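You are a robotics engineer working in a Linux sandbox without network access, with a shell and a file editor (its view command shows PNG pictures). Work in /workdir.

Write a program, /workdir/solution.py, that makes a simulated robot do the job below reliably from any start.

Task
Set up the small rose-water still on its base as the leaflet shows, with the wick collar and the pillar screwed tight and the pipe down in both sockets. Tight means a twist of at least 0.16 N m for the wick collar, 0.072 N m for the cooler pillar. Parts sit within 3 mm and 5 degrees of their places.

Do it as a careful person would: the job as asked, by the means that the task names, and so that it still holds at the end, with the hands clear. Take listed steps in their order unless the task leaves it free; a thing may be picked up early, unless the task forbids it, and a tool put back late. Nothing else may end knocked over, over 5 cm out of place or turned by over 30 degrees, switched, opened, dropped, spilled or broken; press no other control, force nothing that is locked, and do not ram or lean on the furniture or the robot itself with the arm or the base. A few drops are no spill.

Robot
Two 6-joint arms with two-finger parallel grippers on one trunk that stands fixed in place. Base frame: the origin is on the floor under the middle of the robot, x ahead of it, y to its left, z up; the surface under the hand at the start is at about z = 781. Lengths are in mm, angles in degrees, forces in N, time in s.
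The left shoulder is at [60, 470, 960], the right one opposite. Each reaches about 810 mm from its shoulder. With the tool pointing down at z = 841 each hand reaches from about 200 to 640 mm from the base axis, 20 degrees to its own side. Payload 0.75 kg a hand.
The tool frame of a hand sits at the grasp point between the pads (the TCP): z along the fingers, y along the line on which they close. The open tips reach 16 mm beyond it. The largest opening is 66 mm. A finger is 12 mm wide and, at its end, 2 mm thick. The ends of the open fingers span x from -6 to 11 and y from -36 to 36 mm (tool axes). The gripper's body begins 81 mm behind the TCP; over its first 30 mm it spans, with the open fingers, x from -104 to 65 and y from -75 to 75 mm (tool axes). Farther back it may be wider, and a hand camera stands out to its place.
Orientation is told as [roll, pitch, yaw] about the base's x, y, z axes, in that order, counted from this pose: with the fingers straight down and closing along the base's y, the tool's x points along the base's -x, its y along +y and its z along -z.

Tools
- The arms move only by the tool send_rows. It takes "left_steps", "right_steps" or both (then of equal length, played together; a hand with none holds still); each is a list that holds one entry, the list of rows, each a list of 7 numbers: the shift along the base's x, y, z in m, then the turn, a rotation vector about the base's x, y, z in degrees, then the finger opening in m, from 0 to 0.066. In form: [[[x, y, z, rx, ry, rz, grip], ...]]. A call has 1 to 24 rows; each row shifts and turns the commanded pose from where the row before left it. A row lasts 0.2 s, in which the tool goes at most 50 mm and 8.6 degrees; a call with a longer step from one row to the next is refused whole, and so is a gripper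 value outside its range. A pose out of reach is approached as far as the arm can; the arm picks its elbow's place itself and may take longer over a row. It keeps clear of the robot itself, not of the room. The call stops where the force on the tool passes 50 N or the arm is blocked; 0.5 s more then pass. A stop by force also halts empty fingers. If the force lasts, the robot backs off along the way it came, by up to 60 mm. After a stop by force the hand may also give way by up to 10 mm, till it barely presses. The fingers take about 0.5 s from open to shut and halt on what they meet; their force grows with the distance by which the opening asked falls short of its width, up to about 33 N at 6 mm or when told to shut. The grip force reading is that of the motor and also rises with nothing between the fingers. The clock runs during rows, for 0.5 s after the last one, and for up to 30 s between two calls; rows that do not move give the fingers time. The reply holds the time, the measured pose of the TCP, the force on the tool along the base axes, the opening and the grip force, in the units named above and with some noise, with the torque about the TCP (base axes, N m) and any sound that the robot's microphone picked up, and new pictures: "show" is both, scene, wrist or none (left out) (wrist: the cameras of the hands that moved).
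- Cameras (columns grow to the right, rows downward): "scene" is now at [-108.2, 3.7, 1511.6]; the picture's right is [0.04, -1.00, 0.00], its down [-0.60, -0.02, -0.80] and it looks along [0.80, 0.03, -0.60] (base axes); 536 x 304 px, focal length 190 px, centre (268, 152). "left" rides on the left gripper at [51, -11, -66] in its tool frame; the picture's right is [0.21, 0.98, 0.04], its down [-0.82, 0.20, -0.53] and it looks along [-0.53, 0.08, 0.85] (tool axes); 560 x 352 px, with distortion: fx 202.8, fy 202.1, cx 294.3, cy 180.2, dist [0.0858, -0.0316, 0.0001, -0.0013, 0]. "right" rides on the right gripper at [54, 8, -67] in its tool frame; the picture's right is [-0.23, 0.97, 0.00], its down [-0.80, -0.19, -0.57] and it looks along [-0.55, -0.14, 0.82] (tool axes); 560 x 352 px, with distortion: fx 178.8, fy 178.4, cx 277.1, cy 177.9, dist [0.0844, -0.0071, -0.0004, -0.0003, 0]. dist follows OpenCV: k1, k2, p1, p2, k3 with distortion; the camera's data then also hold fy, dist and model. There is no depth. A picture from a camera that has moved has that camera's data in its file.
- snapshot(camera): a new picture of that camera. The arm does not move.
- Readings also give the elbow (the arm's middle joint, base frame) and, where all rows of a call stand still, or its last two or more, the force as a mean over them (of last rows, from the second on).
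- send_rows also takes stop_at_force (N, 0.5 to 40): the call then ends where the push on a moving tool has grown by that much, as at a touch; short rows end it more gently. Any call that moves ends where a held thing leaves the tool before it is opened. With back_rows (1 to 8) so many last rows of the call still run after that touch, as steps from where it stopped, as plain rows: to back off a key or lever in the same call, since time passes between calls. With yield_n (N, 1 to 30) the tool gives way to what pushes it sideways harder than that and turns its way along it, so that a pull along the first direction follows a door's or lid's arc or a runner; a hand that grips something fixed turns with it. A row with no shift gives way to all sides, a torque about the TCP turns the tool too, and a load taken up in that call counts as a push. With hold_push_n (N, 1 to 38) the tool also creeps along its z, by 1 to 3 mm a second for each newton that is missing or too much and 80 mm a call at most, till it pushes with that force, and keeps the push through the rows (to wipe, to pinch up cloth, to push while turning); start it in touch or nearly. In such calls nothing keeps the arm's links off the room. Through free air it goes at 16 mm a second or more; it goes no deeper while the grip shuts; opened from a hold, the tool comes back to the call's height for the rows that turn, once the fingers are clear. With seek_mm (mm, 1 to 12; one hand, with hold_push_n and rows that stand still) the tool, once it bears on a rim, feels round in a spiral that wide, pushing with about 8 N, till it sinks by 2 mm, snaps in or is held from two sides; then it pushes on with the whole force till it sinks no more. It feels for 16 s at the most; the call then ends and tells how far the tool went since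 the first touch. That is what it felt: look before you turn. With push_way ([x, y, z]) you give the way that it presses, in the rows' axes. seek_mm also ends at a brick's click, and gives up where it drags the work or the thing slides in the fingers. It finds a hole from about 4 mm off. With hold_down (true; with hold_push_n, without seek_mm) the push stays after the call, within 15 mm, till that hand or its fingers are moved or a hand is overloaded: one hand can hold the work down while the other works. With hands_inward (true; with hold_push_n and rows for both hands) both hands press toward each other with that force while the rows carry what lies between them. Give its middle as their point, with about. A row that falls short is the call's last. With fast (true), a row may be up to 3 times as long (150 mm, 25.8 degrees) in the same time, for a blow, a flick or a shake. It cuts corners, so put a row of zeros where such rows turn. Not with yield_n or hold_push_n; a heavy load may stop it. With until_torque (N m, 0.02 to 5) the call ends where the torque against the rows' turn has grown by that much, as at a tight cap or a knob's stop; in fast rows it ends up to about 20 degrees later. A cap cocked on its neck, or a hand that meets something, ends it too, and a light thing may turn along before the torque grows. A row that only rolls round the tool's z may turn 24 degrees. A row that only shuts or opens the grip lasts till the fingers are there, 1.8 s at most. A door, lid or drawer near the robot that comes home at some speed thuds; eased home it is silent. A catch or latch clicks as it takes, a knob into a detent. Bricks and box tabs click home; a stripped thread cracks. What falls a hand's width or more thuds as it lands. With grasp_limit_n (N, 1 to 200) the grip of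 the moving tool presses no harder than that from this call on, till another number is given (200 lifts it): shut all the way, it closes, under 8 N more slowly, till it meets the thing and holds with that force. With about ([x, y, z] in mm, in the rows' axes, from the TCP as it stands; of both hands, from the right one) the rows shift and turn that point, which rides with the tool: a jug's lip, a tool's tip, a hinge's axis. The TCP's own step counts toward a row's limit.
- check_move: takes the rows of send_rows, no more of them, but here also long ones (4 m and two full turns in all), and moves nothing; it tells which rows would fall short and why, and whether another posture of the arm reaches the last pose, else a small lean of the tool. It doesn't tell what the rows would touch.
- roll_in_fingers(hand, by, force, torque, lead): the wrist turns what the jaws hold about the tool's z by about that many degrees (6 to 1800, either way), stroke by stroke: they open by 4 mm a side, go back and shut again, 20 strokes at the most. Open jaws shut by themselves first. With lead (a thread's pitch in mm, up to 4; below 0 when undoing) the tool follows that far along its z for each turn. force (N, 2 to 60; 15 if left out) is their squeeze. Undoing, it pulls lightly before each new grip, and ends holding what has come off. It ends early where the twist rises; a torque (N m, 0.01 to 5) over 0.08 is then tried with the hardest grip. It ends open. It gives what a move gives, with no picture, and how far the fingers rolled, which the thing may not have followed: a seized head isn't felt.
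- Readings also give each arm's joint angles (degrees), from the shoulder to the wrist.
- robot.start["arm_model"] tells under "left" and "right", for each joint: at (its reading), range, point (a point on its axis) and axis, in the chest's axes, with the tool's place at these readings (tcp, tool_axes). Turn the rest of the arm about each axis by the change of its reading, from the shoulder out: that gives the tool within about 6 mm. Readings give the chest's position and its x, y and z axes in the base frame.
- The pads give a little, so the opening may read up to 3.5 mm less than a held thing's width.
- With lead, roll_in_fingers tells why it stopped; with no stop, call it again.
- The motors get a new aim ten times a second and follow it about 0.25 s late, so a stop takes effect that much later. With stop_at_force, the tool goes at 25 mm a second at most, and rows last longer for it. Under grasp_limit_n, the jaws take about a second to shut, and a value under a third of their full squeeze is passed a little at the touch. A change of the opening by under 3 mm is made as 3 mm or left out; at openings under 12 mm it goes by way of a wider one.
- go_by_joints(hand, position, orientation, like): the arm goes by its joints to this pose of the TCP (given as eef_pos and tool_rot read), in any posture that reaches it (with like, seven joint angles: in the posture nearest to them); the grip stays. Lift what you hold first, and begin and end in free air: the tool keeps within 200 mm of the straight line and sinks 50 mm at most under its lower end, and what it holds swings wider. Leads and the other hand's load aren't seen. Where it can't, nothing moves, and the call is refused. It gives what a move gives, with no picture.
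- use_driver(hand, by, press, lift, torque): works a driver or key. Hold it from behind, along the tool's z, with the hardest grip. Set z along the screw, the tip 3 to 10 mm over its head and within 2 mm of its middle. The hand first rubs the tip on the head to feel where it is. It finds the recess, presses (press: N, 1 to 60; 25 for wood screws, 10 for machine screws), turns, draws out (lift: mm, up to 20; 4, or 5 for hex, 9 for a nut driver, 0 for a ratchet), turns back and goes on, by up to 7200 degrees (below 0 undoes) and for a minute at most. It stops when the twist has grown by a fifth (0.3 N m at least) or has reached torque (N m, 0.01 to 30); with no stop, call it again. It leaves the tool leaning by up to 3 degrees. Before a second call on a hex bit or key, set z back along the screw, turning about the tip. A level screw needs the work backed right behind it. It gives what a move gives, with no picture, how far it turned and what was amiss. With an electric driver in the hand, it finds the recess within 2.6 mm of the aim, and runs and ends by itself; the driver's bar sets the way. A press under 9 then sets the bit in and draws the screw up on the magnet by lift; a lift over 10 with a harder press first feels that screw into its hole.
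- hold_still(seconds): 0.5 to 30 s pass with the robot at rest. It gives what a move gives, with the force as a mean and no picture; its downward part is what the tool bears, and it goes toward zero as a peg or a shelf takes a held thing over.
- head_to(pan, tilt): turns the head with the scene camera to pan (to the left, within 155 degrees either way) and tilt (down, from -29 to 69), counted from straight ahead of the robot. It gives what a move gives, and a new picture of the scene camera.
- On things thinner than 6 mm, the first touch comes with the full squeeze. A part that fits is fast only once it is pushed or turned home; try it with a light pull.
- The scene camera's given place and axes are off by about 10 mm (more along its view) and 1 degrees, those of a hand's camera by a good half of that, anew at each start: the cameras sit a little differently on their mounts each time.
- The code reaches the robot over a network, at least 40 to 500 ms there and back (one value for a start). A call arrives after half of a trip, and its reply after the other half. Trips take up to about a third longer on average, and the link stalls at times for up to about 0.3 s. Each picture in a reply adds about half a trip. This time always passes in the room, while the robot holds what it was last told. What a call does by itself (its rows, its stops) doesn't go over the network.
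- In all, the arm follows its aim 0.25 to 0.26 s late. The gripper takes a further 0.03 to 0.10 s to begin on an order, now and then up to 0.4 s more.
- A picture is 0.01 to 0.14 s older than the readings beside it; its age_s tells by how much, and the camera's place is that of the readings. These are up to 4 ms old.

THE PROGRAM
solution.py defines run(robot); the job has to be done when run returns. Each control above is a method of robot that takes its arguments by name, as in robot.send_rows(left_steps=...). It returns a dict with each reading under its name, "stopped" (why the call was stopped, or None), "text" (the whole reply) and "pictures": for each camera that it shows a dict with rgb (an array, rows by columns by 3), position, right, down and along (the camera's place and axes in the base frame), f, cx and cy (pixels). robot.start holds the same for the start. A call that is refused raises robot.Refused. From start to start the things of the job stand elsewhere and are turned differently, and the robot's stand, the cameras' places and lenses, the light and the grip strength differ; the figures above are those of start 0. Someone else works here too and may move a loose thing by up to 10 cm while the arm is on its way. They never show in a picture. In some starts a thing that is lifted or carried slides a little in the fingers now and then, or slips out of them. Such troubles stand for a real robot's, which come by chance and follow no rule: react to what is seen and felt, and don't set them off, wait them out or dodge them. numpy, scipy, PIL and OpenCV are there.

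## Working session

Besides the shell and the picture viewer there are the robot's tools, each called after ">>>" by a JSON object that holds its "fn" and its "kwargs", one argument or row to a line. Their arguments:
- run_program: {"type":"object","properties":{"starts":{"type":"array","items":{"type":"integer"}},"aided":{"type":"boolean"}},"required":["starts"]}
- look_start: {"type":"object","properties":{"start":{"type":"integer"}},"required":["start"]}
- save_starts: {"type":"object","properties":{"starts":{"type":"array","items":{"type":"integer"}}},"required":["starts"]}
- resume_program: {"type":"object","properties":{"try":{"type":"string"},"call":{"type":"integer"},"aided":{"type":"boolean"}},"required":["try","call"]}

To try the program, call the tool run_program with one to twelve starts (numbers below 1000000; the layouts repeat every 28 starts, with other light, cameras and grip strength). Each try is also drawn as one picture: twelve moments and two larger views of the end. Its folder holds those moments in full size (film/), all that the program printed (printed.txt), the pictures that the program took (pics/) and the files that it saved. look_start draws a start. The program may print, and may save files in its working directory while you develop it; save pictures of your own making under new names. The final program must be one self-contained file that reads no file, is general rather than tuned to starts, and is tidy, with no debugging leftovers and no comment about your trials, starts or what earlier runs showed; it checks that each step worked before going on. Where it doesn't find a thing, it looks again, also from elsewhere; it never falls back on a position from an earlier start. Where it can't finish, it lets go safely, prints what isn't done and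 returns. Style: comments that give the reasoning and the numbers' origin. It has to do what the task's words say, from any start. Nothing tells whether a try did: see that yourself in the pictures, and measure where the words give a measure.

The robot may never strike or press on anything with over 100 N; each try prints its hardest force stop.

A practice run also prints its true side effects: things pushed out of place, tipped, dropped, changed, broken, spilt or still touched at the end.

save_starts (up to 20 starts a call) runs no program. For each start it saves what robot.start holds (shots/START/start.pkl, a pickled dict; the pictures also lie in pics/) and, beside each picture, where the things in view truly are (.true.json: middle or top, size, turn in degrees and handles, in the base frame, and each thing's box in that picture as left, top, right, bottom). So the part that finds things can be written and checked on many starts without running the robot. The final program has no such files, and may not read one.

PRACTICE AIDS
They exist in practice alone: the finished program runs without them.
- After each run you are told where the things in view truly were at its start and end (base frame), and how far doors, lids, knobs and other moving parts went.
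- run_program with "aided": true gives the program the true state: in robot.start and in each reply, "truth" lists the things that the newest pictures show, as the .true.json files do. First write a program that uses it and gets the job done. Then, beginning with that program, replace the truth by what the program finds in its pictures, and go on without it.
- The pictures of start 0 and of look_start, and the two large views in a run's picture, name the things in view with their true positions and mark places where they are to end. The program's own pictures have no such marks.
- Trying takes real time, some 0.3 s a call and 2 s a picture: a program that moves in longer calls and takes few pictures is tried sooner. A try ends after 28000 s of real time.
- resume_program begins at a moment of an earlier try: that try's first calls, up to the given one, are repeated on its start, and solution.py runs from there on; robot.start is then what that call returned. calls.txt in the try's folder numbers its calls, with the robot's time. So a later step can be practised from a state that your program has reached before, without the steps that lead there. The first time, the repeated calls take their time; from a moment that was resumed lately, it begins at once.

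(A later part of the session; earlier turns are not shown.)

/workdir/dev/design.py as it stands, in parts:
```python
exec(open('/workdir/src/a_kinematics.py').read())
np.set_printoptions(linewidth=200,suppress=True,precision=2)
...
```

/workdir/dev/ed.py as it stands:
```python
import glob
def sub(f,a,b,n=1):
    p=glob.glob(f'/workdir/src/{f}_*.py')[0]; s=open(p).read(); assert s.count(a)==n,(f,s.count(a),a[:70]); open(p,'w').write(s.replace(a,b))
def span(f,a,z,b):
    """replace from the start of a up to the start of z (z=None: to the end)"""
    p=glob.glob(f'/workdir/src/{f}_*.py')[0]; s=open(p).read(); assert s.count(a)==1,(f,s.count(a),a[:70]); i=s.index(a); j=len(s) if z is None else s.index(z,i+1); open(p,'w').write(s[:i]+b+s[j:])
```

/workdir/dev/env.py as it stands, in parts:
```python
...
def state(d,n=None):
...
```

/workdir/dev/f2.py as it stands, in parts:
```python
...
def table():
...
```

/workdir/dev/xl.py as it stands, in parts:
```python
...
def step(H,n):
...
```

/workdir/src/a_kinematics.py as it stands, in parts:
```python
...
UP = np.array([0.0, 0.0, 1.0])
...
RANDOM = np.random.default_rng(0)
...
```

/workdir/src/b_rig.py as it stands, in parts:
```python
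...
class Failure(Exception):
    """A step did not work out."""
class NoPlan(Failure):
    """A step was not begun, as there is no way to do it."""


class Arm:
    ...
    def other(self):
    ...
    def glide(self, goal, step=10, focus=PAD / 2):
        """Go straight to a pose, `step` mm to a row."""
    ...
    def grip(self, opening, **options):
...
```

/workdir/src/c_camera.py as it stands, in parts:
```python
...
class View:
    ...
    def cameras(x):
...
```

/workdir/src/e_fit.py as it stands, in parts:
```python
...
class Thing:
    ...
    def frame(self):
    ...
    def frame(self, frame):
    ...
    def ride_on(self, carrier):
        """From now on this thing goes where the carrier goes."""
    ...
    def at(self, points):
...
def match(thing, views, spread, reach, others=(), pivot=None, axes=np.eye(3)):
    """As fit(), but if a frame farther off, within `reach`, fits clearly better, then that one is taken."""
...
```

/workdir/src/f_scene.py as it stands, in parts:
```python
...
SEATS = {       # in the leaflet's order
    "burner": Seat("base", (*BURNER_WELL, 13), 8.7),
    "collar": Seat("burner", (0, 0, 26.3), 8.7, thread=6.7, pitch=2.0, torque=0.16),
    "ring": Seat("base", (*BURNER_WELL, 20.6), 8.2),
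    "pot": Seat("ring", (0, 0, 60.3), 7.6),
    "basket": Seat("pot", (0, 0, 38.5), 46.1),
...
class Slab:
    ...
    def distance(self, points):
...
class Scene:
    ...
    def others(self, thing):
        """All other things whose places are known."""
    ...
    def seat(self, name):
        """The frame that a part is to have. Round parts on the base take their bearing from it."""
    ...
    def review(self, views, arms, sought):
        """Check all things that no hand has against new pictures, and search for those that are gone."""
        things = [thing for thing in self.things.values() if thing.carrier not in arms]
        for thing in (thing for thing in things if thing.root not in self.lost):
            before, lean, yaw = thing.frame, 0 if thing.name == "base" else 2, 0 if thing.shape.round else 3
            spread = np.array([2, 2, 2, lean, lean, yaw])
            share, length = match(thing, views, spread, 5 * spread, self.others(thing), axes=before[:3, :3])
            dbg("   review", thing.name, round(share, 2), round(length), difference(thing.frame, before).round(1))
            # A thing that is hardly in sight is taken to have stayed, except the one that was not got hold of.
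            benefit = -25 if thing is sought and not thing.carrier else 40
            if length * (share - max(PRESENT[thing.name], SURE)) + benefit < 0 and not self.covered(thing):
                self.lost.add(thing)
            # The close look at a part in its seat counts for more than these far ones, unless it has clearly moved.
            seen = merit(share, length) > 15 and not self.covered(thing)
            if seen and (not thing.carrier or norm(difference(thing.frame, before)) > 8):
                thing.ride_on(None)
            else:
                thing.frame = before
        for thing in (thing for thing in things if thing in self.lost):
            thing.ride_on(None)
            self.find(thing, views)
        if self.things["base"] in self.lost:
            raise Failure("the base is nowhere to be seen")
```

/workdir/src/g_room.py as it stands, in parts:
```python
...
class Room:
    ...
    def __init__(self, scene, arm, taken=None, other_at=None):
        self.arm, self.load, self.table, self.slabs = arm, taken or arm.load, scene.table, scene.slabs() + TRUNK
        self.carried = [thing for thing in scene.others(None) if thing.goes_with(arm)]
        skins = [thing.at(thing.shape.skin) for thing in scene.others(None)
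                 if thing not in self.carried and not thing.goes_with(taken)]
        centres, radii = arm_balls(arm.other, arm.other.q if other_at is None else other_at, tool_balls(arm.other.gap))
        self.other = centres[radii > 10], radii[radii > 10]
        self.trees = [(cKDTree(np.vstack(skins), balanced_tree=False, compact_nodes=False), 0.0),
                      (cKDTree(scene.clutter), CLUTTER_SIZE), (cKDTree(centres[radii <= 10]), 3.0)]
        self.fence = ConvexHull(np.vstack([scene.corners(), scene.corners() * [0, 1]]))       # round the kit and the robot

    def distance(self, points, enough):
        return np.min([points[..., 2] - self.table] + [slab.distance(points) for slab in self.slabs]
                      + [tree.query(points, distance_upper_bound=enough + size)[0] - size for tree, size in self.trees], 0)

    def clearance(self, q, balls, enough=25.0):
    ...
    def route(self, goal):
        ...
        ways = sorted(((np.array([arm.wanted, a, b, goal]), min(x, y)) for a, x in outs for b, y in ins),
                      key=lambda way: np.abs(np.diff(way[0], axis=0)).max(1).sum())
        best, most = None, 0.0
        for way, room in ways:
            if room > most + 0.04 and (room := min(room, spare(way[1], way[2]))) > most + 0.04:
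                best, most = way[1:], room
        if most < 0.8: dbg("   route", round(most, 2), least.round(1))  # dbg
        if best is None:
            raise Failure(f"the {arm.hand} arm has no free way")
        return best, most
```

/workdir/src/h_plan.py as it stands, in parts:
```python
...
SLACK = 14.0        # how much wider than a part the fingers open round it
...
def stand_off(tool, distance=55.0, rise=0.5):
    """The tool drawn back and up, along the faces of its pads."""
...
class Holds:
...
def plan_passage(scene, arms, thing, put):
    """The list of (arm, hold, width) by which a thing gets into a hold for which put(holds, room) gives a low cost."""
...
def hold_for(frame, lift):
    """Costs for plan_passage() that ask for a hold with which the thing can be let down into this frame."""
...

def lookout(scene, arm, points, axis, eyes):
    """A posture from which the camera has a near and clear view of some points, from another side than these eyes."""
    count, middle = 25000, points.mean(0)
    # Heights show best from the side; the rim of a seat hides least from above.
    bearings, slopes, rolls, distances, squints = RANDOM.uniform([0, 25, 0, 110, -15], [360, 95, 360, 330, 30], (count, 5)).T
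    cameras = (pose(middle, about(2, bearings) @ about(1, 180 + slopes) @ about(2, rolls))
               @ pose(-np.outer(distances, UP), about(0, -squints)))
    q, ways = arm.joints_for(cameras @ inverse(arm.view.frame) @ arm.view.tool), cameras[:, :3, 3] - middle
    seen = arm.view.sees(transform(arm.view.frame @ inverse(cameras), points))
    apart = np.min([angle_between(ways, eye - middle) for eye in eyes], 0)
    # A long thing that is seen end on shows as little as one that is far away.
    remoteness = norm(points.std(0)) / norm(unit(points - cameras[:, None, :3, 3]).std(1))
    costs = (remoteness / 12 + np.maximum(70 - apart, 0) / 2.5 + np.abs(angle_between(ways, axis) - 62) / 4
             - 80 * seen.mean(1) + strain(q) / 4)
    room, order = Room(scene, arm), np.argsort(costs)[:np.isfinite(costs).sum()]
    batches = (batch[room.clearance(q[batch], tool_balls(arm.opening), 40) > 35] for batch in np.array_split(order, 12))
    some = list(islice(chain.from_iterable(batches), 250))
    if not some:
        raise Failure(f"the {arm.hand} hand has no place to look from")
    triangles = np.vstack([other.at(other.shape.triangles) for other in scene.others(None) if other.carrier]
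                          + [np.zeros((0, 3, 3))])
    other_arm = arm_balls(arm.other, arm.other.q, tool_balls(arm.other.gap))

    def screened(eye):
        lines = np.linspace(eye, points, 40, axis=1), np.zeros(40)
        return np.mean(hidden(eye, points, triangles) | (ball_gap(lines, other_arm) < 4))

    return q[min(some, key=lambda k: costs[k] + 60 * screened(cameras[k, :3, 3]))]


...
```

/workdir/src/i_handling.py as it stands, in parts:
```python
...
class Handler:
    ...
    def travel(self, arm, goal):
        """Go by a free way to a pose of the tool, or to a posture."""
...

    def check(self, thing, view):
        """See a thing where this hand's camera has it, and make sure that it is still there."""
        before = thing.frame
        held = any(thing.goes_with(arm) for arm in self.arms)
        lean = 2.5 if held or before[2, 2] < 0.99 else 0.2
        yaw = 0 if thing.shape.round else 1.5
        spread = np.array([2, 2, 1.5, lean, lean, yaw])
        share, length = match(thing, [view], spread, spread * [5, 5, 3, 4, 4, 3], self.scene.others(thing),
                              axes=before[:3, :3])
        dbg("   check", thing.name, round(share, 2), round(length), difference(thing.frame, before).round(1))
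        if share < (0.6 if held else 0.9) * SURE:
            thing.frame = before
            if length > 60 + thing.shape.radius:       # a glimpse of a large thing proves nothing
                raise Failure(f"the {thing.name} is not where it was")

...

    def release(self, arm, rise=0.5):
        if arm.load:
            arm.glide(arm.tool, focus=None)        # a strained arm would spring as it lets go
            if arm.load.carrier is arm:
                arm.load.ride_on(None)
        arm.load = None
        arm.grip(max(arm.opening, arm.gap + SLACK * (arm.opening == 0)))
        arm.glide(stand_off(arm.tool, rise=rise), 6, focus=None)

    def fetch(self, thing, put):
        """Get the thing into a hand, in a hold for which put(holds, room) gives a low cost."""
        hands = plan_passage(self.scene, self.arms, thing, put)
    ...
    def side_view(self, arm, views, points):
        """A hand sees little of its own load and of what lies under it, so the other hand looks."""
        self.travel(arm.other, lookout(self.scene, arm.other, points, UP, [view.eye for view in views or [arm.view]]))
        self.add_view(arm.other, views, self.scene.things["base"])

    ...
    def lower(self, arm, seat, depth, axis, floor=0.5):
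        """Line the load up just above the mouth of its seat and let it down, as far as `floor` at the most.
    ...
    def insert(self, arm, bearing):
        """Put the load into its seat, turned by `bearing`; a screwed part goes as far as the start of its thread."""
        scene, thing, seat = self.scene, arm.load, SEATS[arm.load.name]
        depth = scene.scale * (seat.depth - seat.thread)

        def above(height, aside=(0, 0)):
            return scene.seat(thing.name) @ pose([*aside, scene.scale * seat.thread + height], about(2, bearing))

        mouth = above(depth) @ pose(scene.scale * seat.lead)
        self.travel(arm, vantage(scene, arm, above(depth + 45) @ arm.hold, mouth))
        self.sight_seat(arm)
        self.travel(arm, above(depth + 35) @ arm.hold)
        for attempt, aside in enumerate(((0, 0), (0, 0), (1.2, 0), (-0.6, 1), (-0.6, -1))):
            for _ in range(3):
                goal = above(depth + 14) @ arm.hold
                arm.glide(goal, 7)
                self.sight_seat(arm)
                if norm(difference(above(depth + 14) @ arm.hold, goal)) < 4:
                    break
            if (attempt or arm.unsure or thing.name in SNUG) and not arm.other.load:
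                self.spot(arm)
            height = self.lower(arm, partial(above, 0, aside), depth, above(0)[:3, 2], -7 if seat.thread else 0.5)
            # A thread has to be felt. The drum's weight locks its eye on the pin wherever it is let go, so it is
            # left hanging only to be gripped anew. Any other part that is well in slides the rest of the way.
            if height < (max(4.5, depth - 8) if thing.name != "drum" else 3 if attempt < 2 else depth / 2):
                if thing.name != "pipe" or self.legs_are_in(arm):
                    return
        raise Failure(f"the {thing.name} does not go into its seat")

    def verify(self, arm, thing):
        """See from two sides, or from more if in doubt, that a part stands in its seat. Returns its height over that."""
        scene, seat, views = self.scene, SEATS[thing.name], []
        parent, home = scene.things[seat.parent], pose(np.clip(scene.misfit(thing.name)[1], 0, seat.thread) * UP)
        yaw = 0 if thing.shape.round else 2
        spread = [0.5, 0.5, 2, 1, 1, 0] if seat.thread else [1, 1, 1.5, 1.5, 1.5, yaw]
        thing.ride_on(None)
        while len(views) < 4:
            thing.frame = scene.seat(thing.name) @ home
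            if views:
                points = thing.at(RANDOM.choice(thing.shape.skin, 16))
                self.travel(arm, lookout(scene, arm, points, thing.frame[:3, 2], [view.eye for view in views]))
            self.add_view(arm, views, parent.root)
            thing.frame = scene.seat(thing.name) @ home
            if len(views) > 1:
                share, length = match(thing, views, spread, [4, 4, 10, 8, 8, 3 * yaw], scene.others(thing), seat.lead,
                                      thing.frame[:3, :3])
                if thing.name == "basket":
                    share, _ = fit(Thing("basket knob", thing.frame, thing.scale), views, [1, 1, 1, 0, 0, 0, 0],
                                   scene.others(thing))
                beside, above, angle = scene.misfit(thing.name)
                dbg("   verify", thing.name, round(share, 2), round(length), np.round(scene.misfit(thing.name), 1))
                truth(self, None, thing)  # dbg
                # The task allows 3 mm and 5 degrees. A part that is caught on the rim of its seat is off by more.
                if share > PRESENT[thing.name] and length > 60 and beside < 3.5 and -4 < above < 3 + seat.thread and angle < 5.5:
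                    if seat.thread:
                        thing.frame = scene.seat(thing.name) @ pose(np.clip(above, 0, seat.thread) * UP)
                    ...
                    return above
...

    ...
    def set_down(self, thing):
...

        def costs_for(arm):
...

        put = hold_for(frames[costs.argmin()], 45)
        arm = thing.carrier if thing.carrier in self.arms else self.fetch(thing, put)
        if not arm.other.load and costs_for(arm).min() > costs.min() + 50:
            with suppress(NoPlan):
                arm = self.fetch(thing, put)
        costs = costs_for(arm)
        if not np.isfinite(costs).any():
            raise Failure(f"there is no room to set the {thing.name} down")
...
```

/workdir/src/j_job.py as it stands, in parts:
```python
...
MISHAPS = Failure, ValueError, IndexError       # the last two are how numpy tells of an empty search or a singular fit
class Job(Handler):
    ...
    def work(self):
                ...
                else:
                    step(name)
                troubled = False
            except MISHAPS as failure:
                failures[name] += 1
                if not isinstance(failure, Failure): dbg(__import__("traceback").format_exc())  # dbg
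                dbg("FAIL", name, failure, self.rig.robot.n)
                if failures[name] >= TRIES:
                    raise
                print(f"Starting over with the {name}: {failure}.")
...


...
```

```bash
cd /workdir/dev && cat > e1.py <<'EOF'
from ed import *
# D
sub('g','''raise Failure(f"the {arm.hand} arm has no free way")''','''raise NoPlan(f"the {arm.hand} arm has no free way")''')
sub('b','''"""A step was not begun, as there is no way to do it."""''','''"""A move was not begun, as there is no room for it."""''')
sub('h','''def lookout(scene, arm, points, axis, eyes):
    """A posture from which the camera has a near and clear view of some points, from another side than these eyes."""''',
'''def lookouts(scene, arm, points, axis, eyes):
    """Postures, best first, that give the camera a near and clear view of some points, from another side than these eyes."""''')
sub('h','''    if not some:
        raise Failure(f"the {arm.hand} hand has no place to look from")
''','')
sub('h','''    return q[min(some, key=lambda k: costs[k] + 60 * screened(cameras[k, :3, 3]))]''','''    return q[sorted(some, key=lambda k: costs[k] + 60 * screened(cameras[k, :3, 3]))]''')
sub('i','''    def check(self, thing, view):
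''','''    def go_to_see(self, arm, points, axis, views):
        for q in lookouts(self.scene, arm, points, axis, [view.eye for view in views])[::8]:     # neighbours are much alike
            with suppress(NoPlan):
                return self.travel(arm, q)
        raise NoPlan(f"the {arm.hand} hand has no place to look from")

    def check(self, thing, view):
''')
sub('i','''        self.travel(arm.other, lookout(self.scene, arm.other, points, UP, [view.eye for view in views or [arm.view]]))
''','''        self.go_to_see(arm.other, points, UP, views or [arm.view])
''')
sub('i','''                points = thing.at(RANDOM.choice(thing.shape.skin, 16))
                self.travel(arm, lookout(scene, arm, points, thing.frame[:3, 2], [view.eye for view in views]))
''','''                self.go_to_see(arm, thing.at(RANDOM.choice(thing.shape.skin, 16)), thing.frame[:3, 2], views)
''')
sub('i','''        arm = thing.carrier if thing.carrier in self.arms else self.fetch(thing, put)
        if not arm.other.load and costs_for(arm).min() > costs.min() + 50:
            with suppress(NoPlan):
                arm = self.fetch(thing, put)
''','''        arm = thing.carrier if thing.carrier in self.arms else self.fetch(thing, put)
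        if not arm.other.load and costs_for(arm).min() > costs.min() + 50:
            with suppress(NoPlan):
                self.fetch(thing, put)
            arm = thing.carrier
''')
# E
sub('g','''        self.carried = [''','''        self.leeway = scene.leeway
        self.carried = [''')
sub('g','''        return np.min([points[..., 2] - self.table] + [slab.distance(points) for slab in self.slabs]
                      + [tree.query(points, distance_upper_bound=enough + size)[0] - size for tree, size in self.trees], 0)
''','''        gaps = [tree.query(points, distance_upper_bound=enough + size)[0] - size for tree, size in self.trees]
        return np.min([points[..., 2] - self.table, *gaps, *(slab.distance(points) for slab in self.slabs)], 0) + self.leeway
''')
sub('j','''                else:
                    step(name)
                troubled = False
            except MISHAPS as failure:
                failures[name] += 1
''','''                else:
                    step(name)
                    self.scene.leeway = 0.0
                troubled = False
            except MISHAPS as failure:
                failures[name] += 1
                self.scene.leeway += 1.5 * isinstance(failure, NoPlan)
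''')
# B
sub('i','''        arm.load = None
        arm.grip(max(arm.opening, arm.gap + SLACK * (arm.opening == 0)))
''','''        arm.load, width = None, arm.gap
        if arm.opening == 0:
            arm.grip(width + 4)       # the pads come off it before they gather speed
            arm.grip(width + SLACK)
''')
sub('i','''            height = self.lower(arm, partial(above, 0, aside), depth, above(0)[:3, 2], -7 if seat.thread else 0.5)
''','''            floor = -7 if seat.thread else -1.5 if thing.name == "pipe" else 0.5       # a pipe that is let go high leans
            height = self.lower(arm, partial(above, 0, aside), depth, above(0)[:3, 2], floor)
''')
span('i','''        yaw = 0 if thing.shape.round else 2
        spread = [0.5''','''        thing.ride_on(None)
        while len(views) < 4''','''        yaw = 0 if thing.shape.round else 2
        spread, reach = [0.5, 0.5, 2, 1, 1, 0] if seat.thread else [1, 1, 1.5, 1.5, 1.5, yaw], [4, 4, 10, 8, 8, 3 * yaw]
        if thing.name == "pipe":       # with both legs in, it can only lean about the line through them
            spread, reach = [0.7, 0.7, 1.5, 6, 1.5, 2], [2, 2, 6, 9, 2, 2]
''')
sub('i','''                share, length = match(thing, views, spread, [4, 4, 10, 8, 8, 3 * yaw], scene.others(thing), seat.lead,
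                                      thing.frame[:3, :3])
''','''                share, length = match(thing, views, spread, reach, scene.others(thing), seat.lead, thing.frame[:3, :3])
''')
sub('i','''and angle < 5.5:''','''and angle < 4.2:''')
EOF
python3 e1.py; sed -n '/^class Scene/,/def slabs/p' ../src/f_scene.py; cat x17.py; sed -n '/^def match(/,/^def /p' ../src/e_fit.py
```

```text
class Scene:
    def __init__(self):
        self.things, self.lost, self.boards, self.clutter = {}, set(), [], np.zeros((0, 3))
        self.table, self.front, self.scale = None, None, 1.0

    def others(self, thing):
        """All other things whose places are known."""
        return [other for other in self.things.values()
                if other is not thing and not any(other.goes_with(lost) for lost in self.lost - {thing})]

    def slabs(self):
# pipe verify accuracy
from env import *
import env; env.dbg=lambda *a:0
C=[]
for d in sorted(glob.glob('/workdir/runs/04*_start*')):
    if not os.path.exists(d+'/dbg.txt'): continue
    tx=open(d+'/dbg.txt').read().splitlines()
    e=[i for i,l in enumerate(tx) if l.startswith('== end')]
    if not e or not any('verify pipe' in l for l in tx[e[0]-4:e[0]]): continue
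    n=int(tx[e[0]].split()[-3]); name=os.path.basename(d).replace('_start','s'); L=load(d); T=truths(L)
    job=state(name,n); sc=job.scene
    if not sc.seated('pipe'): continue
    rel=max(i for i in range(1,n) if L[i][0]=='send_rows' and any(v[0][-1][6]==0 for k,v in L[i][1].items() if k.endswith('steps')))
    h=[k[:-6] for k in L[rel][1] if k.endswith('steps')][0]
    rel=min(i for i in range(rel+1,n) if h+'_steps' in L[i][1])
    V=[v for v in views_of(name,rel,n,job,L)]
    tl=[[t['tilt'] for t in L[i][2].get('truth',[]) if t['name']==TN['pipe']] for i in (rel,rel+1,rel+2)]
    z=[[t['centre'][2] for t in L[i][2].get('truth',[]) if t['name']==TN['pipe']] for i in (rel,rel+2)]
    del L
    base,pipe=sc.things['base'],sc.things['pipe']; pipe.ride_on(None); views=[]
    for v in V:
        b=base.frame
        with suppress(Failure): job.check(base,v)
        for w in views: w.frame=base.frame@inverse(b)@w.frame
        views.append(v)
    out=[]
    for sp in ([1,1,1.5,1.5,1.5,2],[.7,.7,1.5,5,1.5,2]):
        pipe.frame=sc.seat('pipe'); r=match(pipe,views,sp,[4,4,10,8,8,6] if sp[0]==1 else [2,2,3,9,2,2],sc.others(pipe),SEATS['pipe'].lead,pipe.frame[:3,:3])
        out.append(np.round([r[0],*sc.misfit('pipe')],1))
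    print(name,len(V),sum(tl,[]),'drop',-np.diff(sum(z,[])),'true',T[TN['pipe']]['tilt'],*out,flush=True)
def match(thing, views, spread, reach, others=(), pivot=None, axes=np.eye(3)):
    """As fit(), but if a frame farther off, within `reach`, fits clearly better, then that one is taken."""
    first = thing.frame
    near, near_frame = fit(thing, views, [*spread, 0], others, pivot, axes), thing.frame
    thing.frame = first
    for share, count in ((1, 400 + 2400 // len(views)), (0.3, 150)):
        frames = scattered(thing, np.array([thing.frame] * count), share * np.array(reach), pivot, axes)
        thing.frame = likeliest(thing, np.array([thing.frame, *frames]), views, 64, 1)[0]
    if norm(thing.at(thing.shape.edge) - transform(near_frame, thing.scale * thing.shape.edge)).max() > 1.5:
        far = fit(thing, views, [*spread, 0], others, pivot, axes)
        if far[0] > near[0] + 0.04 + 25 / max(far[1], 1):      # a short outline matches by chance more easily
            return far
    thing.frame = near_frame
    return near


def match_load(arm, views, others):
```

```bash
cd /workdir && grep -h "FINAL \(pipe\|drum\|head\)" runs/04[1-6]*/dbg.txt | paste - - - | awk '{$1="";print}' | sed 's/FINAL//g; s/  */ /g' | grep -v "\-[0-9][0-9][0-9]\.[0-9 ]" | sort -k1,1 | awk '{print $NF, $0}' | sort -n | tail -32; grep -n '"pipe"' src/d_shapes.py | head; grep -n "PIPE_" src/d_shapes.py | head -3
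```

```text
482,-90,-87  head [ 1. -0.3 -0.2] yaw 164 tilt 0 base 482,-90,-87 drum [ 1.3 0.7 -0.6] yaw 2 tilt 2 base 482,-90,-87 pipe [493.6 100.8 75.9] yaw -53 tilt 2 base 482,-90,-87
483,26,-94  head [-2.2 -0.1 0.4] yaw -93 tilt 0 base 483,26,-94 drum [-0.6 -0.2 -1.1] yaw -2 tilt 2 base 483,26,-94 pipe [-1.2 -1.4 -1.4] yaw -1 tilt 1 base 483,26,-94
485,87,-84  head [-0.6 0.5 0.9] yaw 144 tilt 0 base 485,87,-84 drum [-0.8 0.5 0.4] yaw 0 tilt 2 base 485,87,-84 pipe [-1.3 -0.8 -0.7] yaw -1 tilt 3 base 485,87,-84
498,-19,-109  head [-1.7 1.5 -0.1] yaw 99 tilt 0 base 498,-19,-109 drum [-0.6 0.5 -0.6] yaw -2 tilt 2 base 498,-19,-109 pipe [-1.7 -0.6 -0.7] yaw -1 tilt 2 base 498,-19,-109
499,83,-80  head [-0.1 1.3 0.9] yaw 115 tilt 0 base 499,83,-80 drum [-0.7 0.5 0.4] yaw -2 tilt 2 base 499,83,-80 pipe [-0.3 -0.6 -0.7] yaw -1 tilt 1 base 499,83,-80
502,44,-84  head [0.8 1.5 0.6] yaw 157 tilt 0 base 502,44,-84 drum [ 1.4 -0.3 -0.4] yaw 1 tilt 2 base 502,44,-84 pipe [ 1.6 -0.2 -0.8] yaw -1 tilt 2 base 502,44,-84
510,-23,-107  head [-1.6 -0. 0.6] yaw -64 tilt 0 base 510,-23,-107 drum [-0.5 -0.3 0.3] yaw -2 tilt 2 base 510,-23,-107 pipe [-1.8 -1.8 -0.6] yaw -1 tilt 2 base 510,-23,-107
514,-34,-71  head [-0.7 -2.2 0.2] yaw -179 tilt 0 base 514,-34,-71 drum [-0.4 0.3 -0.8] yaw -1 tilt 2 base 514,-34,-71 pipe [-0.7 -2.9 -1. ] yaw 0 tilt 2 base 514,-34,-71
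515,-15,-83  head [-0.9 2.1 -0.8] yaw -68 tilt 0 base 515,-15,-83 drum [-0.7 -0.2 -1.2] yaw -2 tilt 2 base 515,-15,-83 pipe [-1.7 -1. -1.9] yaw -1 tilt 1 base 515,-15,-83
515,-22,-105  head [-1.1 0.7 0.6] yaw -59 tilt 0 base 515,-22,-105 drum [-0.7 -0.6 0.3] yaw -2 tilt 2 base 515,-22,-105 pipe [-0.9 -1.8 -0.6] yaw -1 tilt 2 base 515,-22,-105
518,139,-110  head [-1.9 2.4 0.2] yaw 124 tilt 0 base 518,139,-110 drum [-2.8 -0.2 -0.2] yaw -4 tilt 2 base 518,139,-110 pipe [-2. -0.4 -0.9] yaw -2 tilt 2 base 518,139,-110
518,69,-100  head [ 0.2 -1.5 -0.4] yaw 8 tilt 0 base 518,69,-100 drum [ 0.4 -1.6 -0.4] yaw -1 tilt 2 base 518,69,-100 pipe [ 0.1 -2.4 -0.8] yaw -1 tilt 2 base 518,69,-100
533,-114,-70  head [ 0. 0.4 -0. ] yaw 169 tilt 0 base 533,-114,-70 drum [ 0.3 -0.4 -0.1] yaw -1 tilt 2 base 533,-114,-70 pipe [ 0.3 -1.5 -0.7] yaw -1 tilt 2 base 533,-114,-70
533,-16,-84  head [ 0.2 0.8 -0.6] yaw 140 tilt 0 base 533,-16,-84 drum [ 0.4 -0.2 -0.6] yaw -1 tilt 2 base 533,-16,-84 pipe [ 0.1 -1. -1.3] yaw -1 tilt 2 base 533,-16,-84
536,55,-79  head [-1.4 -0.2 0.4] yaw 128 tilt 0 base 536,55,-79 drum [-0.4 -0.1 -0.1] yaw -1 tilt 2 base 536,55,-79 pipe [-0.5 -1.7 -0.4] yaw -1 tilt 2 base 536,55,-79
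540,-61,-93  head [0.3 0.3 0.2] yaw 59 tilt 0 base 540,-61,-93 drum [ 0. -0.8 -0. ] yaw -1 tilt 2 base 540,-61,-93 pipe [-0.3 -1.5 -0.8] yaw -1 tilt 3 base 540,-61,-93
542,36,-77  head [-0.5 1.6 0.3] yaw -109 tilt 0 base 542,36,-77 drum [-0.3 0.9 -0.3] yaw 0 tilt 2 base 542,36,-77 pipe [-0.8 -2. -0.5] yaw -2 tilt 6 base 542,36,-77
542,37,-101  head [-2.7 0.2 -0.2] yaw 160 tilt 0 base 542,37,-101 drum [-1.2 -1.3 -1. ] yaw -2 tilt 2 base 542,37,-101 pipe [-2.4 -1.6 -1. ] yaw -1 tilt 2 base 542,37,-101
543,33,-77  head [-1.2 -1.3 0.3] yaw -108 tilt 0 base 543,33,-77 drum [-0.6 -0.1 -0.3] yaw 0 tilt 2 base 543,33,-77 pipe [-1. -3. -0.5] yaw 0 tilt 2 base 543,33,-77
543,35,-76  head [-1. 0.9 0.3] yaw -113 tilt 0 base 543,35,-76 drum [-0.7 0.5 -0.3] yaw 0 tilt 2 base 543,35,-76 pipe [-1.3 0. -0.5] yaw -1 tilt 1 base 543,35,-76
546,17,-92  head [-1.8 0.4 0.8] yaw -18 tilt 0 base 546,17,-92 drum [-0.1 0.2 1.2] yaw -2 tilt 2 base 546,17,-92 pipe [-0.6 -1.7 -0.2] yaw -1 tilt 2 base 546,17,-92
547,23,-91  head [1.2 1.7 0.8] yaw -23 tilt 0 base 547,23,-91 drum [ 1.3 -1.4 0.2] yaw 0 tilt 2 base 547,23,-91 pipe [ 0.4 -1.8 -0.2] yaw -2 tilt 3 base 547,23,-91
547,92,-93  head [ 0.4 -0.8 0.2] yaw -4 tilt 0 base 547,92,-93 drum [-0.6 0.7 -0.2] yaw 0 tilt 2 base 547,92,-93 pipe [ 0.4 -1.5 -0.9] yaw 0 tilt 1 base 547,92,-93
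550,22,-90  head [-1.8 3. 0.8] yaw -26 tilt 0 base 550,22,-90 drum [-0.4 -0. 0.2] yaw -3 tilt 2 base 550,22,-90 pipe [-1.6 0. -0.2] yaw -2 tilt 2 base 550,22,-90
558,-18,-66  head [-1.1 -0.2 0. ] yaw 18 tilt 0 base 558,-18,-66 drum [-0.8 0. 0.1] yaw 0 tilt 2 base 558,-18,-66 pipe [-0.5 -1.8 -0.5] yaw -1 tilt 2 base 558,-18,-66
558,-20,-66  head [-2. 0.3 0. ] yaw 22 tilt 0 base 558,-20,-66 drum [-0.3 -1.3 0.1] yaw -2 tilt 2 base 558,-20,-66 pipe [-1.8 -2.3 -0.5] yaw -2 tilt 3 base 558,-20,-66
559,42,-69  head [ 1.5 -0. 0.8] yaw 61 tilt 0 base 559,42,-69 drum [ 0.9 0.2 -0.6] yaw 1 tilt 2 base 559,42,-69 pipe [ 2. -1.1 -0.1] yaw -1 tilt 2 base 559,42,-69
565,-13,-68  head [-0.5 1.5 0.6] yaw 68 tilt 0 base 565,-13,-68 drum [-0.2 0. -0.2] yaw -1 tilt 2 base 565,-13,-68 pipe [ 0.3 -0.6 -0.7] yaw -1 tilt 2 base 565,-13,-68
565,-30,-103  head [-0.3 -0.7 0.3] yaw -46 tilt 0 base 565,-30,-103 drum [-1.4 -0.2 -0.9] yaw -2 tilt 2 base 565,-30,-103 pipe [-0.6 -1.1 -0.6] yaw -1 tilt 2 base 565,-30,-103
569,-47,-85  head [-1.6 -0.7 -0.1] yaw 16 tilt 0 base 569,-47,-85 drum [-1.4 0. -0.6] yaw -1 tilt 2 base 569,-47,-85 pipe [-1.4 -1.7 -1.7] yaw 0 tilt 1 base 569,-47,-85
571,-49,-83  head [ 0.3 0.6 -0.1] yaw 15 tilt 0 base 571,-49,-83 drum [-0.4 -0.1 -0.6] yaw -1 tilt 2 base 571,-49,-83 pipe [-0.4 -1.1 -1.7] yaw -1 tilt 2 base 571,-49,-83
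584,-46,-81  head [-1.2 -0.1 -0.2] yaw 58 tilt 0 base 584,-46,-81 drum [-1.4 -0.8 -1. ] yaw -2 tilt 2 base 584,-46,-81 pipe [-2.1 -2.2 -1. ] yaw -1 tilt 3 base 584,-46,-81
139:    "pipe": Shape(
105:PIPE_HALF_SPAN, PIPE_HEIGHT, PIPE_STEP = 81.8, 74.0, 26.0
140:        bent_tube("copper", 4.7, PIPE_HALF_SPAN, PIPE_HEIGHT, 22, (PIPE_STEP, 0)),
141:        lathe(["leather", (4.7, -24.3), (8.7, -24.3), (8.7, 24.3), (4.7, 24.3)], pose([0, 0, PIPE_HEIGHT], about(1, 90)), 20)),
```

```bash
cd /workdir/dev && cat > e1.py <<'EOF'
from ed import *
span('i','''    def release(self, arm, rise=0.5):''','''        arm.glide(stand_off(arm.tool, rise=rise), 6''','''    def release(self, arm, rise=0.5):
        thing, opening = arm.load, max(arm.opening, arm.gap + SLACK * (arm.opening == 0))
        if thing:
            arm.glide(arm.tool, focus=None)        # a strained arm would spring as it lets go
            arm.load = None
            if thing.carrier is arm:
                thing.ride_on(None)
            if thing.name == "pipe":       # it rocks as the pads come off, so for a moment they stay near enough to catch it
                arm.grip(arm.gap + 4)
        arm.grip(opening)
''')
sub('f','''        self.table, self.front, self.scale = None, None, 1.0
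''','''        self.table, self.front, self.scale = None, None, 1.0
        self.leeway = 0.0       # by how much plans may cut into their margins, when no other plan has been found
''')
EOF
python3 e1.py; sed -n '/^def unpack/,/^def /p' tr.py; cat > x19.py <<'EOF'
from env import *
job=state('046s101',862); sc=job.scene; th=sc.things['funnel']
seat,lift=sc.seat(th.name),sc.scale*SEATS[th.name].depth+45
for lw in (0,1.5,3):
    sc.leeway=lw
    try: plan_passage(sc,job.arms,th,hold_for(seat,lift))
    except Failure as f: print(f)
job=state('046s105',924); sc=job.scene; th=sc.things['pipe']; sc.leeway=0
seat,lift=sc.seat(th.name),sc.scale*SEATS[th.name].depth+45
plan_passage(sc,job.arms,th,hold_for(seat,lift))
EOF
python3 x19.py; grep -n "lookout(" ../src/* *.py
```

```text
def unpack(job,S):
    rig,sc=job.rig,job.scene; sc.__dict__.update(S['scene']); job.__dict__.update(S['job']); sc.things={n:Thing(n,*v[:2]) for n,v in S['things'].items()}
    sc.lost={sc.things[n] for n in S['lost']}; sc.boards=[Slab(*b) for b in S['boards']]; RANDOM.bit_generator.state=S['rng']
    for h,a in rig.arms.items(): a.__dict__.update({"unsure":False,**S[h]}); a.load=sc.things.get(a.load)
    for n,t in sc.things.items(): t.ride_on({**sc.things,**rig.arms}.get(S['things'][n][2]))
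no hand can bring the funnel to its place
funnel 98.6 [('left', 42, 70)]
funnel 46.7 [('left', 42, 90)]
  meet 12.5 [367. 115. 886.] 29.0
pipe 43.7 [('left', 18, 63), ('right', 18, 57)]
e2.py:109:        self.travel(arm.other, lookout(self.scene, arm.other, points, UP, [view.eye for view in views or [arm.view]]))
```

```bash
cd /workdir && python3 dev/build.py rec && (OMP_NUM_THREADS=1 timeout 560 python3 dev/mock.py 3 2>&1 | grep -v "^Seated\|^Tightened" | tail -8 & OMP_NUM_THREADS=1 timeout 560 python3 dev/mock.py 17:drum 2>&1 | grep -v "^Seated\|^Tightened" | tail -8; wait)
```

```text
## 3
The still is set up.
   1263 sim s 155 s 485 MB; not home: []
## 17:drum
   DROP drum [ 451. -328.  843.] 30.0
Starting over with the drum: the drum has slipped out of the fingers.
The still is set up.
   1399 sim s 257 s 494 MB; not home: []
```

```bash
cd /workdir && cp -r src old/src13 && python3 dev/build.py && cat dev/build.py && head -30 solution.py && grep -n "dbg\|truth\|open(" solution.py; wc solution.py; awk 'length>130' solution.py | wc -l
```

```text
import sys,glob,re,dis,builtins,ast
parts=[open(f).read().rstrip('\n') for f in sorted(glob.glob('/workdir/src/*.py'))]
if len(sys.argv)==1: parts=['\n'.join(l for l in p.split('\n') if not(l.endswith('# dbg') or l.lstrip().startswith('dbg('))) for p in parts]
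for f in sys.argv[1:]: parts.append(open(f'/workdir/dev/{f}.py').read().rstrip('\n'))
src='\n\n\n'.join(parts)+'\n'; code=compile(src,'solution.py','exec')
import os,tempfile; os.chdir(tempfile.mkdtemp()); G={}; exec(code,G)
def walk(c):
    for i in dis.get_instructions(c):
        if i.opname=='LOAD_GLOBAL' and i.argval not in G and not hasattr(builtins,i.argval): print('UNDEFINED',i.argval,c.co_name)
    for k in c.co_consts:
        if hasattr(k,'co_code'): walk(k)
walk(code)
for n in ast.walk(ast.parse(src)):
    nm=n.name if isinstance(n,(ast.FunctionDef,ast.ClassDef)) else n.id if isinstance(n,ast.Name) and isinstance(n.ctx,ast.Store) else None
    if len(sys.argv)==1 and nm and nm not in('_','run','__init__') and len(re.findall(r'\b'+nm+r'\b',src))<2: print('unused',nm)
open('/workdir/solution.py','w').write(src)
from collections import Counter
from contextlib import suppress
from copy import copy
from functools import cached_property, lru_cache, partial
from itertools import chain, islice

import cv2
import numpy as np
from scipy import ndimage, sparse
from scipy.linalg import block_diag
from scipy.sparse.csgraph import connected_components
from scipy.spatial import ConvexHull, cKDTree
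from scipy.spatial.transform import Rotation

# ======================================================================================
# Geometry and the arms' kinematics (mm and degrees throughout)
# ======================================================================================

HANDS = ("left", "right")
MIRROR = {"left": -1.0, "right": 1.0}     # joints 1, 4 and 6 of the left arm count the other way
UP = np.array([0.0, 0.0, 1.0])
TOOL_DOWN = np.diag([-1.0, 1.0, -1.0])    # the tool's axes at roll = pitch = yaw = 0
# Link sizes as robot.start["arm_model"] gives them; the upper arm has a 60 mm dog-leg.
UPPER_ARM = np.array([59.6, 0.0, 300.0])
FOREARM = 300.0
WRIST_TO_TCP = 199.9
# The joints' ranges, less the 3 to 5 degrees that the robot keeps off their ends, and short of a straight elbow or wrist.
JOINT_RANGE = np.array([[-170, -100, 16, -170, 5, -170], [170, 67.5, 173, 170, 122, 170]])
RANDOM = np.random.default_rng(0)

125:# What separates an arm's readings from the truth, with the spread to be expected of each term:
  2437  16526 134167 solution.py
0
```

```bash
cd /workdir && ls runs | tail -3 && head -3 src/a_kinematics.py && cd dev && cat > e1.py <<'EOF'
from ed import *
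if not open('/workdir/src/a_kinematics.py').read().startswith('"""'):
    sub('a','''from collections import Counter
''','''"""Sets up the rose-water still on its base, in the leaflet's order.

The arms' readings are off by degrees, so the program first calibrates both arms from their own pictures of the
table. It finds each part by matching the outline of a model to the edges in those pictures. For each step it plans
a hold, with handovers where one hand cannot do it all, lines part and seat up by sight, lets the part down by feel,
and checks the result from two sides. The collar and the pillar are turned till the torque shows that they are tight.
After any mishap it looks over the table again and goes on from what it finds there.
"""
from collections import Counter
''')
EOF
python3 e1.py; cd ..; python3 dev/build.py; head -3 solution.py; grep -c "dbg" solution.py
```

```text
046_start109
046_start110
047_start105
from collections import Counter
from contextlib import suppress
from copy import copy
"""Sets up the rose-water still on its base, in the leaflet's order.

The arms' readings are off by degrees, so the program first calibrates both arms from their own pictures of the
0
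```

>>> {"fn": "run_program", "kwargs": {
  "starts": [101,105,109],
  "aided": false
}}

```text
start 101: the program ran to its end; ended at 2437 s after 1307 calls; force stops 0; side effects: none; picture: runs/048_start101/film.png
truly, at the start (base frame, mm): still base middle [471.0, -28.0, 805.0], turned -85.0 degrees; spirit burner middle [476.0, -267.0, 831.0], turned -99.0 degrees; stove ring middle [517.0, -420.0, 847.0], turned 136.0 degrees; still pot middle [342.0, -382.0, 855.0], turned 71.0 degrees; petal basket middle [540.0, -264.0, 842.0], turned 103.0 degrees; onion head middle [369.0, -278.0, 853.0], turned 15.0 degrees; receiver bottle middle [623.0, 367.0, 848.0], turned -38.0 degrees; drip funnel middle [706.0, 255.0, 802.0], turned -18.0 degrees; cooler drum middle [510.0, 237.0, 843.0], turned 77.0 degrees; swan neck pipe middle [413.0, 314.0, 835.0], turned 80.0 degrees; wick collar middle [624.0, 292.0, 823.0], turned -84.0 degrees; cooler pillar middle [499.0, 374.0, 875.0], turned 14.0 degrees; still cooler board middle [525.0, 294.0, 813.0], turned 80.0 degrees; still pot board middle [446.0, -349.0, 800.0], turned 85.0 degrees
truly, at the end (base frame, mm): still base middle [472.0, -29.0, 805.0], turned -85.0 degrees; spirit burner middle [466.0, 45.0, 819.0], turned -65.0 degrees; stove ring middle [465.0, 46.0, 844.0], turned -83.0 degrees; still pot middle [465.0, 46.0, 914.0], turned 177.0 degrees; onion head middle [464.0, 46.0, 989.0], turned 133.0 degrees; receiver bottle middle [481.0, -122.0, 839.0], turned -130.0 degrees; drip funnel middle [481.0, -122.0, 881.0], turned 16.0 degrees; cooler drum middle [499.0, -120.0, 958.0], turned -85.0 degrees; swan neck pipe middle [799.0, 271.0, 796.0], turned -139.0 degrees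; wick collar middle [466.0, 45.0, 841.0], turned 128.0 degrees; cooler pillar middle [537.0, -117.0, 891.0], turned 151.0 degrees; still pot board middle [446.0, -349.0, 800.0], turned 86.0 degrees; still cooler board middle [524.0, 294.0, 813.0], turned 80.0 degrees; small green t-shirt middle [493.0, 708.0, 823.0], its own corners (two of the hem, then the upper outer ends) [[469.0, 662.0, 796.0], [480.0, 727.0, 796.0], [481.0, 795.0, 796.0], [525.0, 639.0, 796.0]], the middle of its top edge [513.0, 761.0, 816.0], 20% lying open; small wicker basket middle [488.0, 707.0, 826.0], turned -95.0 degrees
truly, parts that move: kitchen scale tare button slides from 0 (shut) to 2 (open) mm: -0 at the start, -0 to -0 on the way, -0 at the end
Seated the burner: 0.9 mm aside, 1.4 mm up, 0.5 degrees off.
Seated the collar: 0.0 mm aside, 3.3 mm up, 0.0 degrees off.
Tightened the collar: 1250 degrees, 0.55 N m.
Seated the burner: 0.4 mm aside, 0.7 mm up, 0.4 degrees off.
Seated the ring: 0.7 mm aside, 0.3 mm up, 0.4 degrees off.
Seated the pot: 0.2 mm aside, 1.4 mm up, 0.5 degrees off.
Seated the basket: 0.5 mm aside, -0.8 mm up, 0.2 degrees off.
Starting over with the head: the head is not where it was.
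Seated the head: 0.5 mm aside, 0.3 mm up, 1.0 degrees off.
Seated the pillar: 0.0 mm aside, 3.1 mm up, 0.0 degrees off.
Tightened the pillar: 1580 degrees, 0.26 N m.
Seated the bottle: 0.5 mm aside, 1.2 mm up, 0.3 degrees off.
Starting over with the funnel: no hand can bring the funnel to its place.
Starting over with the funnel: no hand can bring the funnel to its place.
Seated the funnel: 0.5 mm aside, -0.8 mm up, 0.8 degrees off.
Seated the drum: 0.2 mm aside, 2.4 mm up, 1.2 degrees off.
Starting over with the pipe: the pipe has shifted in the fingers.
Starting over with the pipe: the pipe has slipped out of the fingers.
Starting over with the pipe: no hand can bring the pipe to its place.
Starting over with the pipe: no hand can bring the pipe to its place.
Starting over with the pipe: no hand can bring the pipe to its place.
Stopped: something is in the way at the pipe. Not done: seat the pipe.

start 105: the program ran to its end; ended at 2013 s after 1151 calls; force stops 0; side effects: none; picture: runs/048_start105/film.png
truly, at the start (base frame, mm): still base middle [478.0, -86.0, 797.0], turned -81.0 degrees; spirit burner middle [435.0, -415.0, 820.0], turned -94.0 degrees; stove ring middle [555.0, -490.0, 837.0], turned 172.0 degrees; still pot middle [529.0, -363.0, 845.0], turned -33.0 degrees; petal basket middle [409.0, -347.0, 832.0], turned 36.0 degrees; onion head middle [449.0, -493.0, 843.0], turned -149.0 degrees; receiver bottle middle [492.0, 304.0, 841.0], turned -35.0 degrees; drip funnel middle [329.0, -385.0, 800.0], turned 158.0 degrees; cooler drum middle [435.0, 154.0, 835.0], turned 98.0 degrees; swan neck pipe middle [317.0, 198.0, 827.0], turned 98.0 degrees; wick collar middle [534.0, 246.0, 815.0], turned 8.0 degrees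; cooler pillar middle [381.0, 282.0, 868.0], turned -67.0 degrees; still cooler board middle [431.0, 213.0, 805.0], turned 98.0 degrees; still pot board middle [493.0, -422.0, 791.0], turned -179.0 degrees
truly, at the end (base frame, mm): still base middle [478.0, -87.0, 797.0], turned -81.0 degrees; stove ring middle [467.0, -14.0, 836.0], turned 171.0 degrees; still pot middle [468.0, -13.0, 908.0], turned 36.0 degrees; onion head middle [469.0, -13.0, 984.0], turned -59.0 degrees; receiver bottle middle [492.0, -180.0, 831.0], turned 9.0 degrees; drip funnel middle [492.0, -180.0, 874.0], turned 83.0 degrees; cooler drum middle [511.0, -178.0, 952.0], turned -81.0 degrees; swan neck pipe middle [479.0, -98.0, 1024.0], turned -83.0 degrees; cooler pillar middle [549.0, -172.0, 884.0], turned -29.0 degrees; small green t-shirt middle [348.0, 639.0, 815.0], its own corners (two of the hem, then the upper outer ends) [[331.0, 590.0, 787.0], [332.0, 656.0, 787.0], [321.0, 723.0, 787.0], [390.0, 577.0, 787.0]], the middle of its top edge [358.0, 695.0, 808.0], 20% lying open; small wicker basket middle [342.0, 637.0, 817.0], turned -86.0 degrees; still pot board middle [493.0, -422.0, 791.0], turned -179.0 degrees; saffron mortar middle [563.0, 512.0, 814.0], turned -106.0 degrees; still cooler board middle [431.0, 214.0, 805.0], turned 98.0 degrees
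truly, parts that move: kitchen scale tare button slides from 0 (shut) to 2 (open) mm: -0 at the start, -0 to -0 on the way, -0 at the end
Seated the burner: 0.3 mm aside, 1.6 mm up, 0.5 degrees off.
Seated the collar: 0.0 mm aside, 5.4 mm up, 0.0 degrees off.
Tightened the collar: 1375 degrees, 0.30 N m.
Seated the burner: 0.2 mm aside, 1.3 mm up, 0.6 degrees off.
Seated the ring: 1.3 mm aside, 0.8 mm up, 0.5 degrees off.
Seated the pot: 1.6 mm aside, 0.3 mm up, 0.1 degrees off.
Seated the basket: 0.4 mm aside, -0.6 mm up, 0.7 degrees off.
Seated the head: 1.2 mm aside, -0.5 mm up, 0.9 degrees off.
Seated the pillar: 0.0 mm aside, 4.1 mm up, 0.0 degrees off.
Tightened the pillar: 1740 degrees, 0.12 N m.
Seated the bottle: 0.6 mm aside, -0.2 mm up, 0.5 degrees off.
Seated the funnel: 0.1 mm aside, 0.6 mm up, 0.7 degrees off.
Seated the drum: 0.8 mm aside, 2.1 mm up, 2.0 degrees off.
Starting over with the pipe: the base is not where it was.
Starting over with the pipe: the base is not where it was.
Seated the pipe: 0.3 mm aside, -0.8 mm up, 2.2 degrees off.
The still is set up.

start 109: the program ran to its end; ended at 1661 s after 970 calls; force stops 0; side effects: none; picture: runs/048_start109/film.png
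truly, at the start (base frame, mm): still base middle [542.0, 38.0, 806.0], turned -77.0 degrees; spirit burner middle [399.0, 362.0, 831.0], turned 147.0 degrees; stove ring middle [451.0, 496.0, 847.0], turned -2.0 degrees; still pot middle [608.0, 397.0, 855.0], turned 7.0 degrees; petal basket middle [470.0, 316.0, 842.0], turned 127.0 degrees; onion head middle [545.0, 286.0, 853.0], turned -147.0 degrees; receiver bottle middle [389.0, -378.0, 849.0], turned -16.0 degrees; drip funnel middle [380.0, -218.0, 815.0], turned -87.0 degrees; cooler drum middle [487.0, -219.0, 843.0], turned -88.0 degrees; swan neck pipe middle [596.0, -275.0, 835.0], turned -88.0 degrees; wick collar middle [380.0, -306.0, 824.0], turned 48.0 degrees; cooler pillar middle [525.0, -350.0, 875.0], turned 64.0 degrees; still cooler board middle [484.0, -278.0, 814.0], turned -88.0 degrees; still pot board middle [508.0, 396.0, 801.0], turned -115.0 degrees
truly, at the end (base frame, mm): still base middle [542.0, 37.0, 806.0], turned -77.0 degrees; spirit burner middle [525.0, 109.0, 820.0], turned 82.0 degrees; stove ring middle [525.0, 109.0, 844.0], turned 50.0 degrees; still pot middle [526.0, 109.0, 914.0], turned -57.0 degrees; onion head middle [526.0, 110.0, 988.0], turned 157.0 degrees; receiver bottle middle [563.0, -52.0, 839.0], turned 88.0 degrees; drip funnel middle [563.0, -53.0, 881.0], turned -128.0 degrees; cooler drum middle [581.0, -47.0, 957.0], turned -79.0 degrees; swan neck pipe middle [542.0, 29.0, 1027.0], turned -78.0 degrees; cooler pillar middle [618.0, -40.0, 891.0], turned -176.0 degrees; still pot board middle [508.0, 396.0, 801.0], turned -115.0 degrees; still cooler board middle [483.0, -278.0, 814.0], turned -88.0 degrees; small green t-shirt middle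 [368.0, 777.0, 824.0], its own corners (two of the hem, then the upper outer ends) [[351.0, 728.0, 797.0], [352.0, 793.0, 796.0], [342.0, 861.0, 797.0], [410.0, 714.0, 797.0]], the middle of its top edge [379.0, 833.0, 817.0], 20% lying open; small wicker basket middle [363.0, 775.0, 827.0], turned -86.0 degrees
truly, parts that move: kitchen scale tare button slides from 0 (shut) to 2 (open) mm: -0 at the start, -0 to -0 on the way, -0 at the end
Seated the burner: 0.5 mm aside, 1.6 mm up, 0.5 degrees off.
Seated the collar: 0.0 mm aside, 3.1 mm up, 0.0 degrees off.
Tightened the collar: 1145 degrees, 0.29 N m.
Seated the burner: 0.6 mm aside, 0.8 mm up, 0.3 degrees off.
Seated the ring: 1.0 mm aside, 0.9 mm up, 0.7 degrees off.
Seated the pot: 0.7 mm aside, 0.7 mm up, 0.9 degrees off.
Seated the basket: 1.3 mm aside, -0.4 mm up, 1.0 degrees off.
Seated the head: 0.4 mm aside, 0.6 mm up, 0.3 degrees off.
Seated the pillar: 0.0 mm aside, 4.1 mm up, 0.0 degrees off.
Tightened the pillar: 1488 degrees, 0.15 N m.
Seated the bottle: 0.9 mm aside, -0.2 mm up, 0.3 degrees off.
Seated the funnel: 0.6 mm aside, -0.0 mm up, 1.3 degrees off.
Seated the drum: 0.5 mm aside, 1.9 mm up, 2.2 degrees off.
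Seated the pipe: 0.3 mm aside, -0.2 mm up, 2.3 degrees off.
The still is set up.
```

```bash
cd /workdir && rm -rf old/src13 && cp -r src old/src13 && ls runs/048_start101 && ls runs/048_start101/pics | wc -l && sed -n '1,3p' runs/048_start101/calls.txt | cut -c1-250 && grep -n "stop\|thud\|left the" runs/048_start101/calls.txt | cut -c1-200 | head; cat runs/048_start101/printed.txt | tail -8
```

```text
calls.txt
film
film.png
pics
printed.txt
solution.py
714
1 2.6 s send_rows
2 5.2 s send_rows
3 7.0 s send_rows
Seated the funnel: 0.5 mm aside, -0.8 mm up, 0.8 degrees off.
Seated the drum: 0.2 mm aside, 2.4 mm up, 1.2 degrees off.
Starting over with the pipe: the pipe has shifted in the fingers.
Starting over with the pipe: the pipe has slipped out of the fingers.
Starting over with the pipe: no hand can bring the pipe to its place.
Starting over with the pipe: no hand can bring the pipe to its place.
Starting over with the pipe: no hand can bring the pipe to its place.
Stopped: something is in the way at the pipe. Not done: seat the pipe.
```

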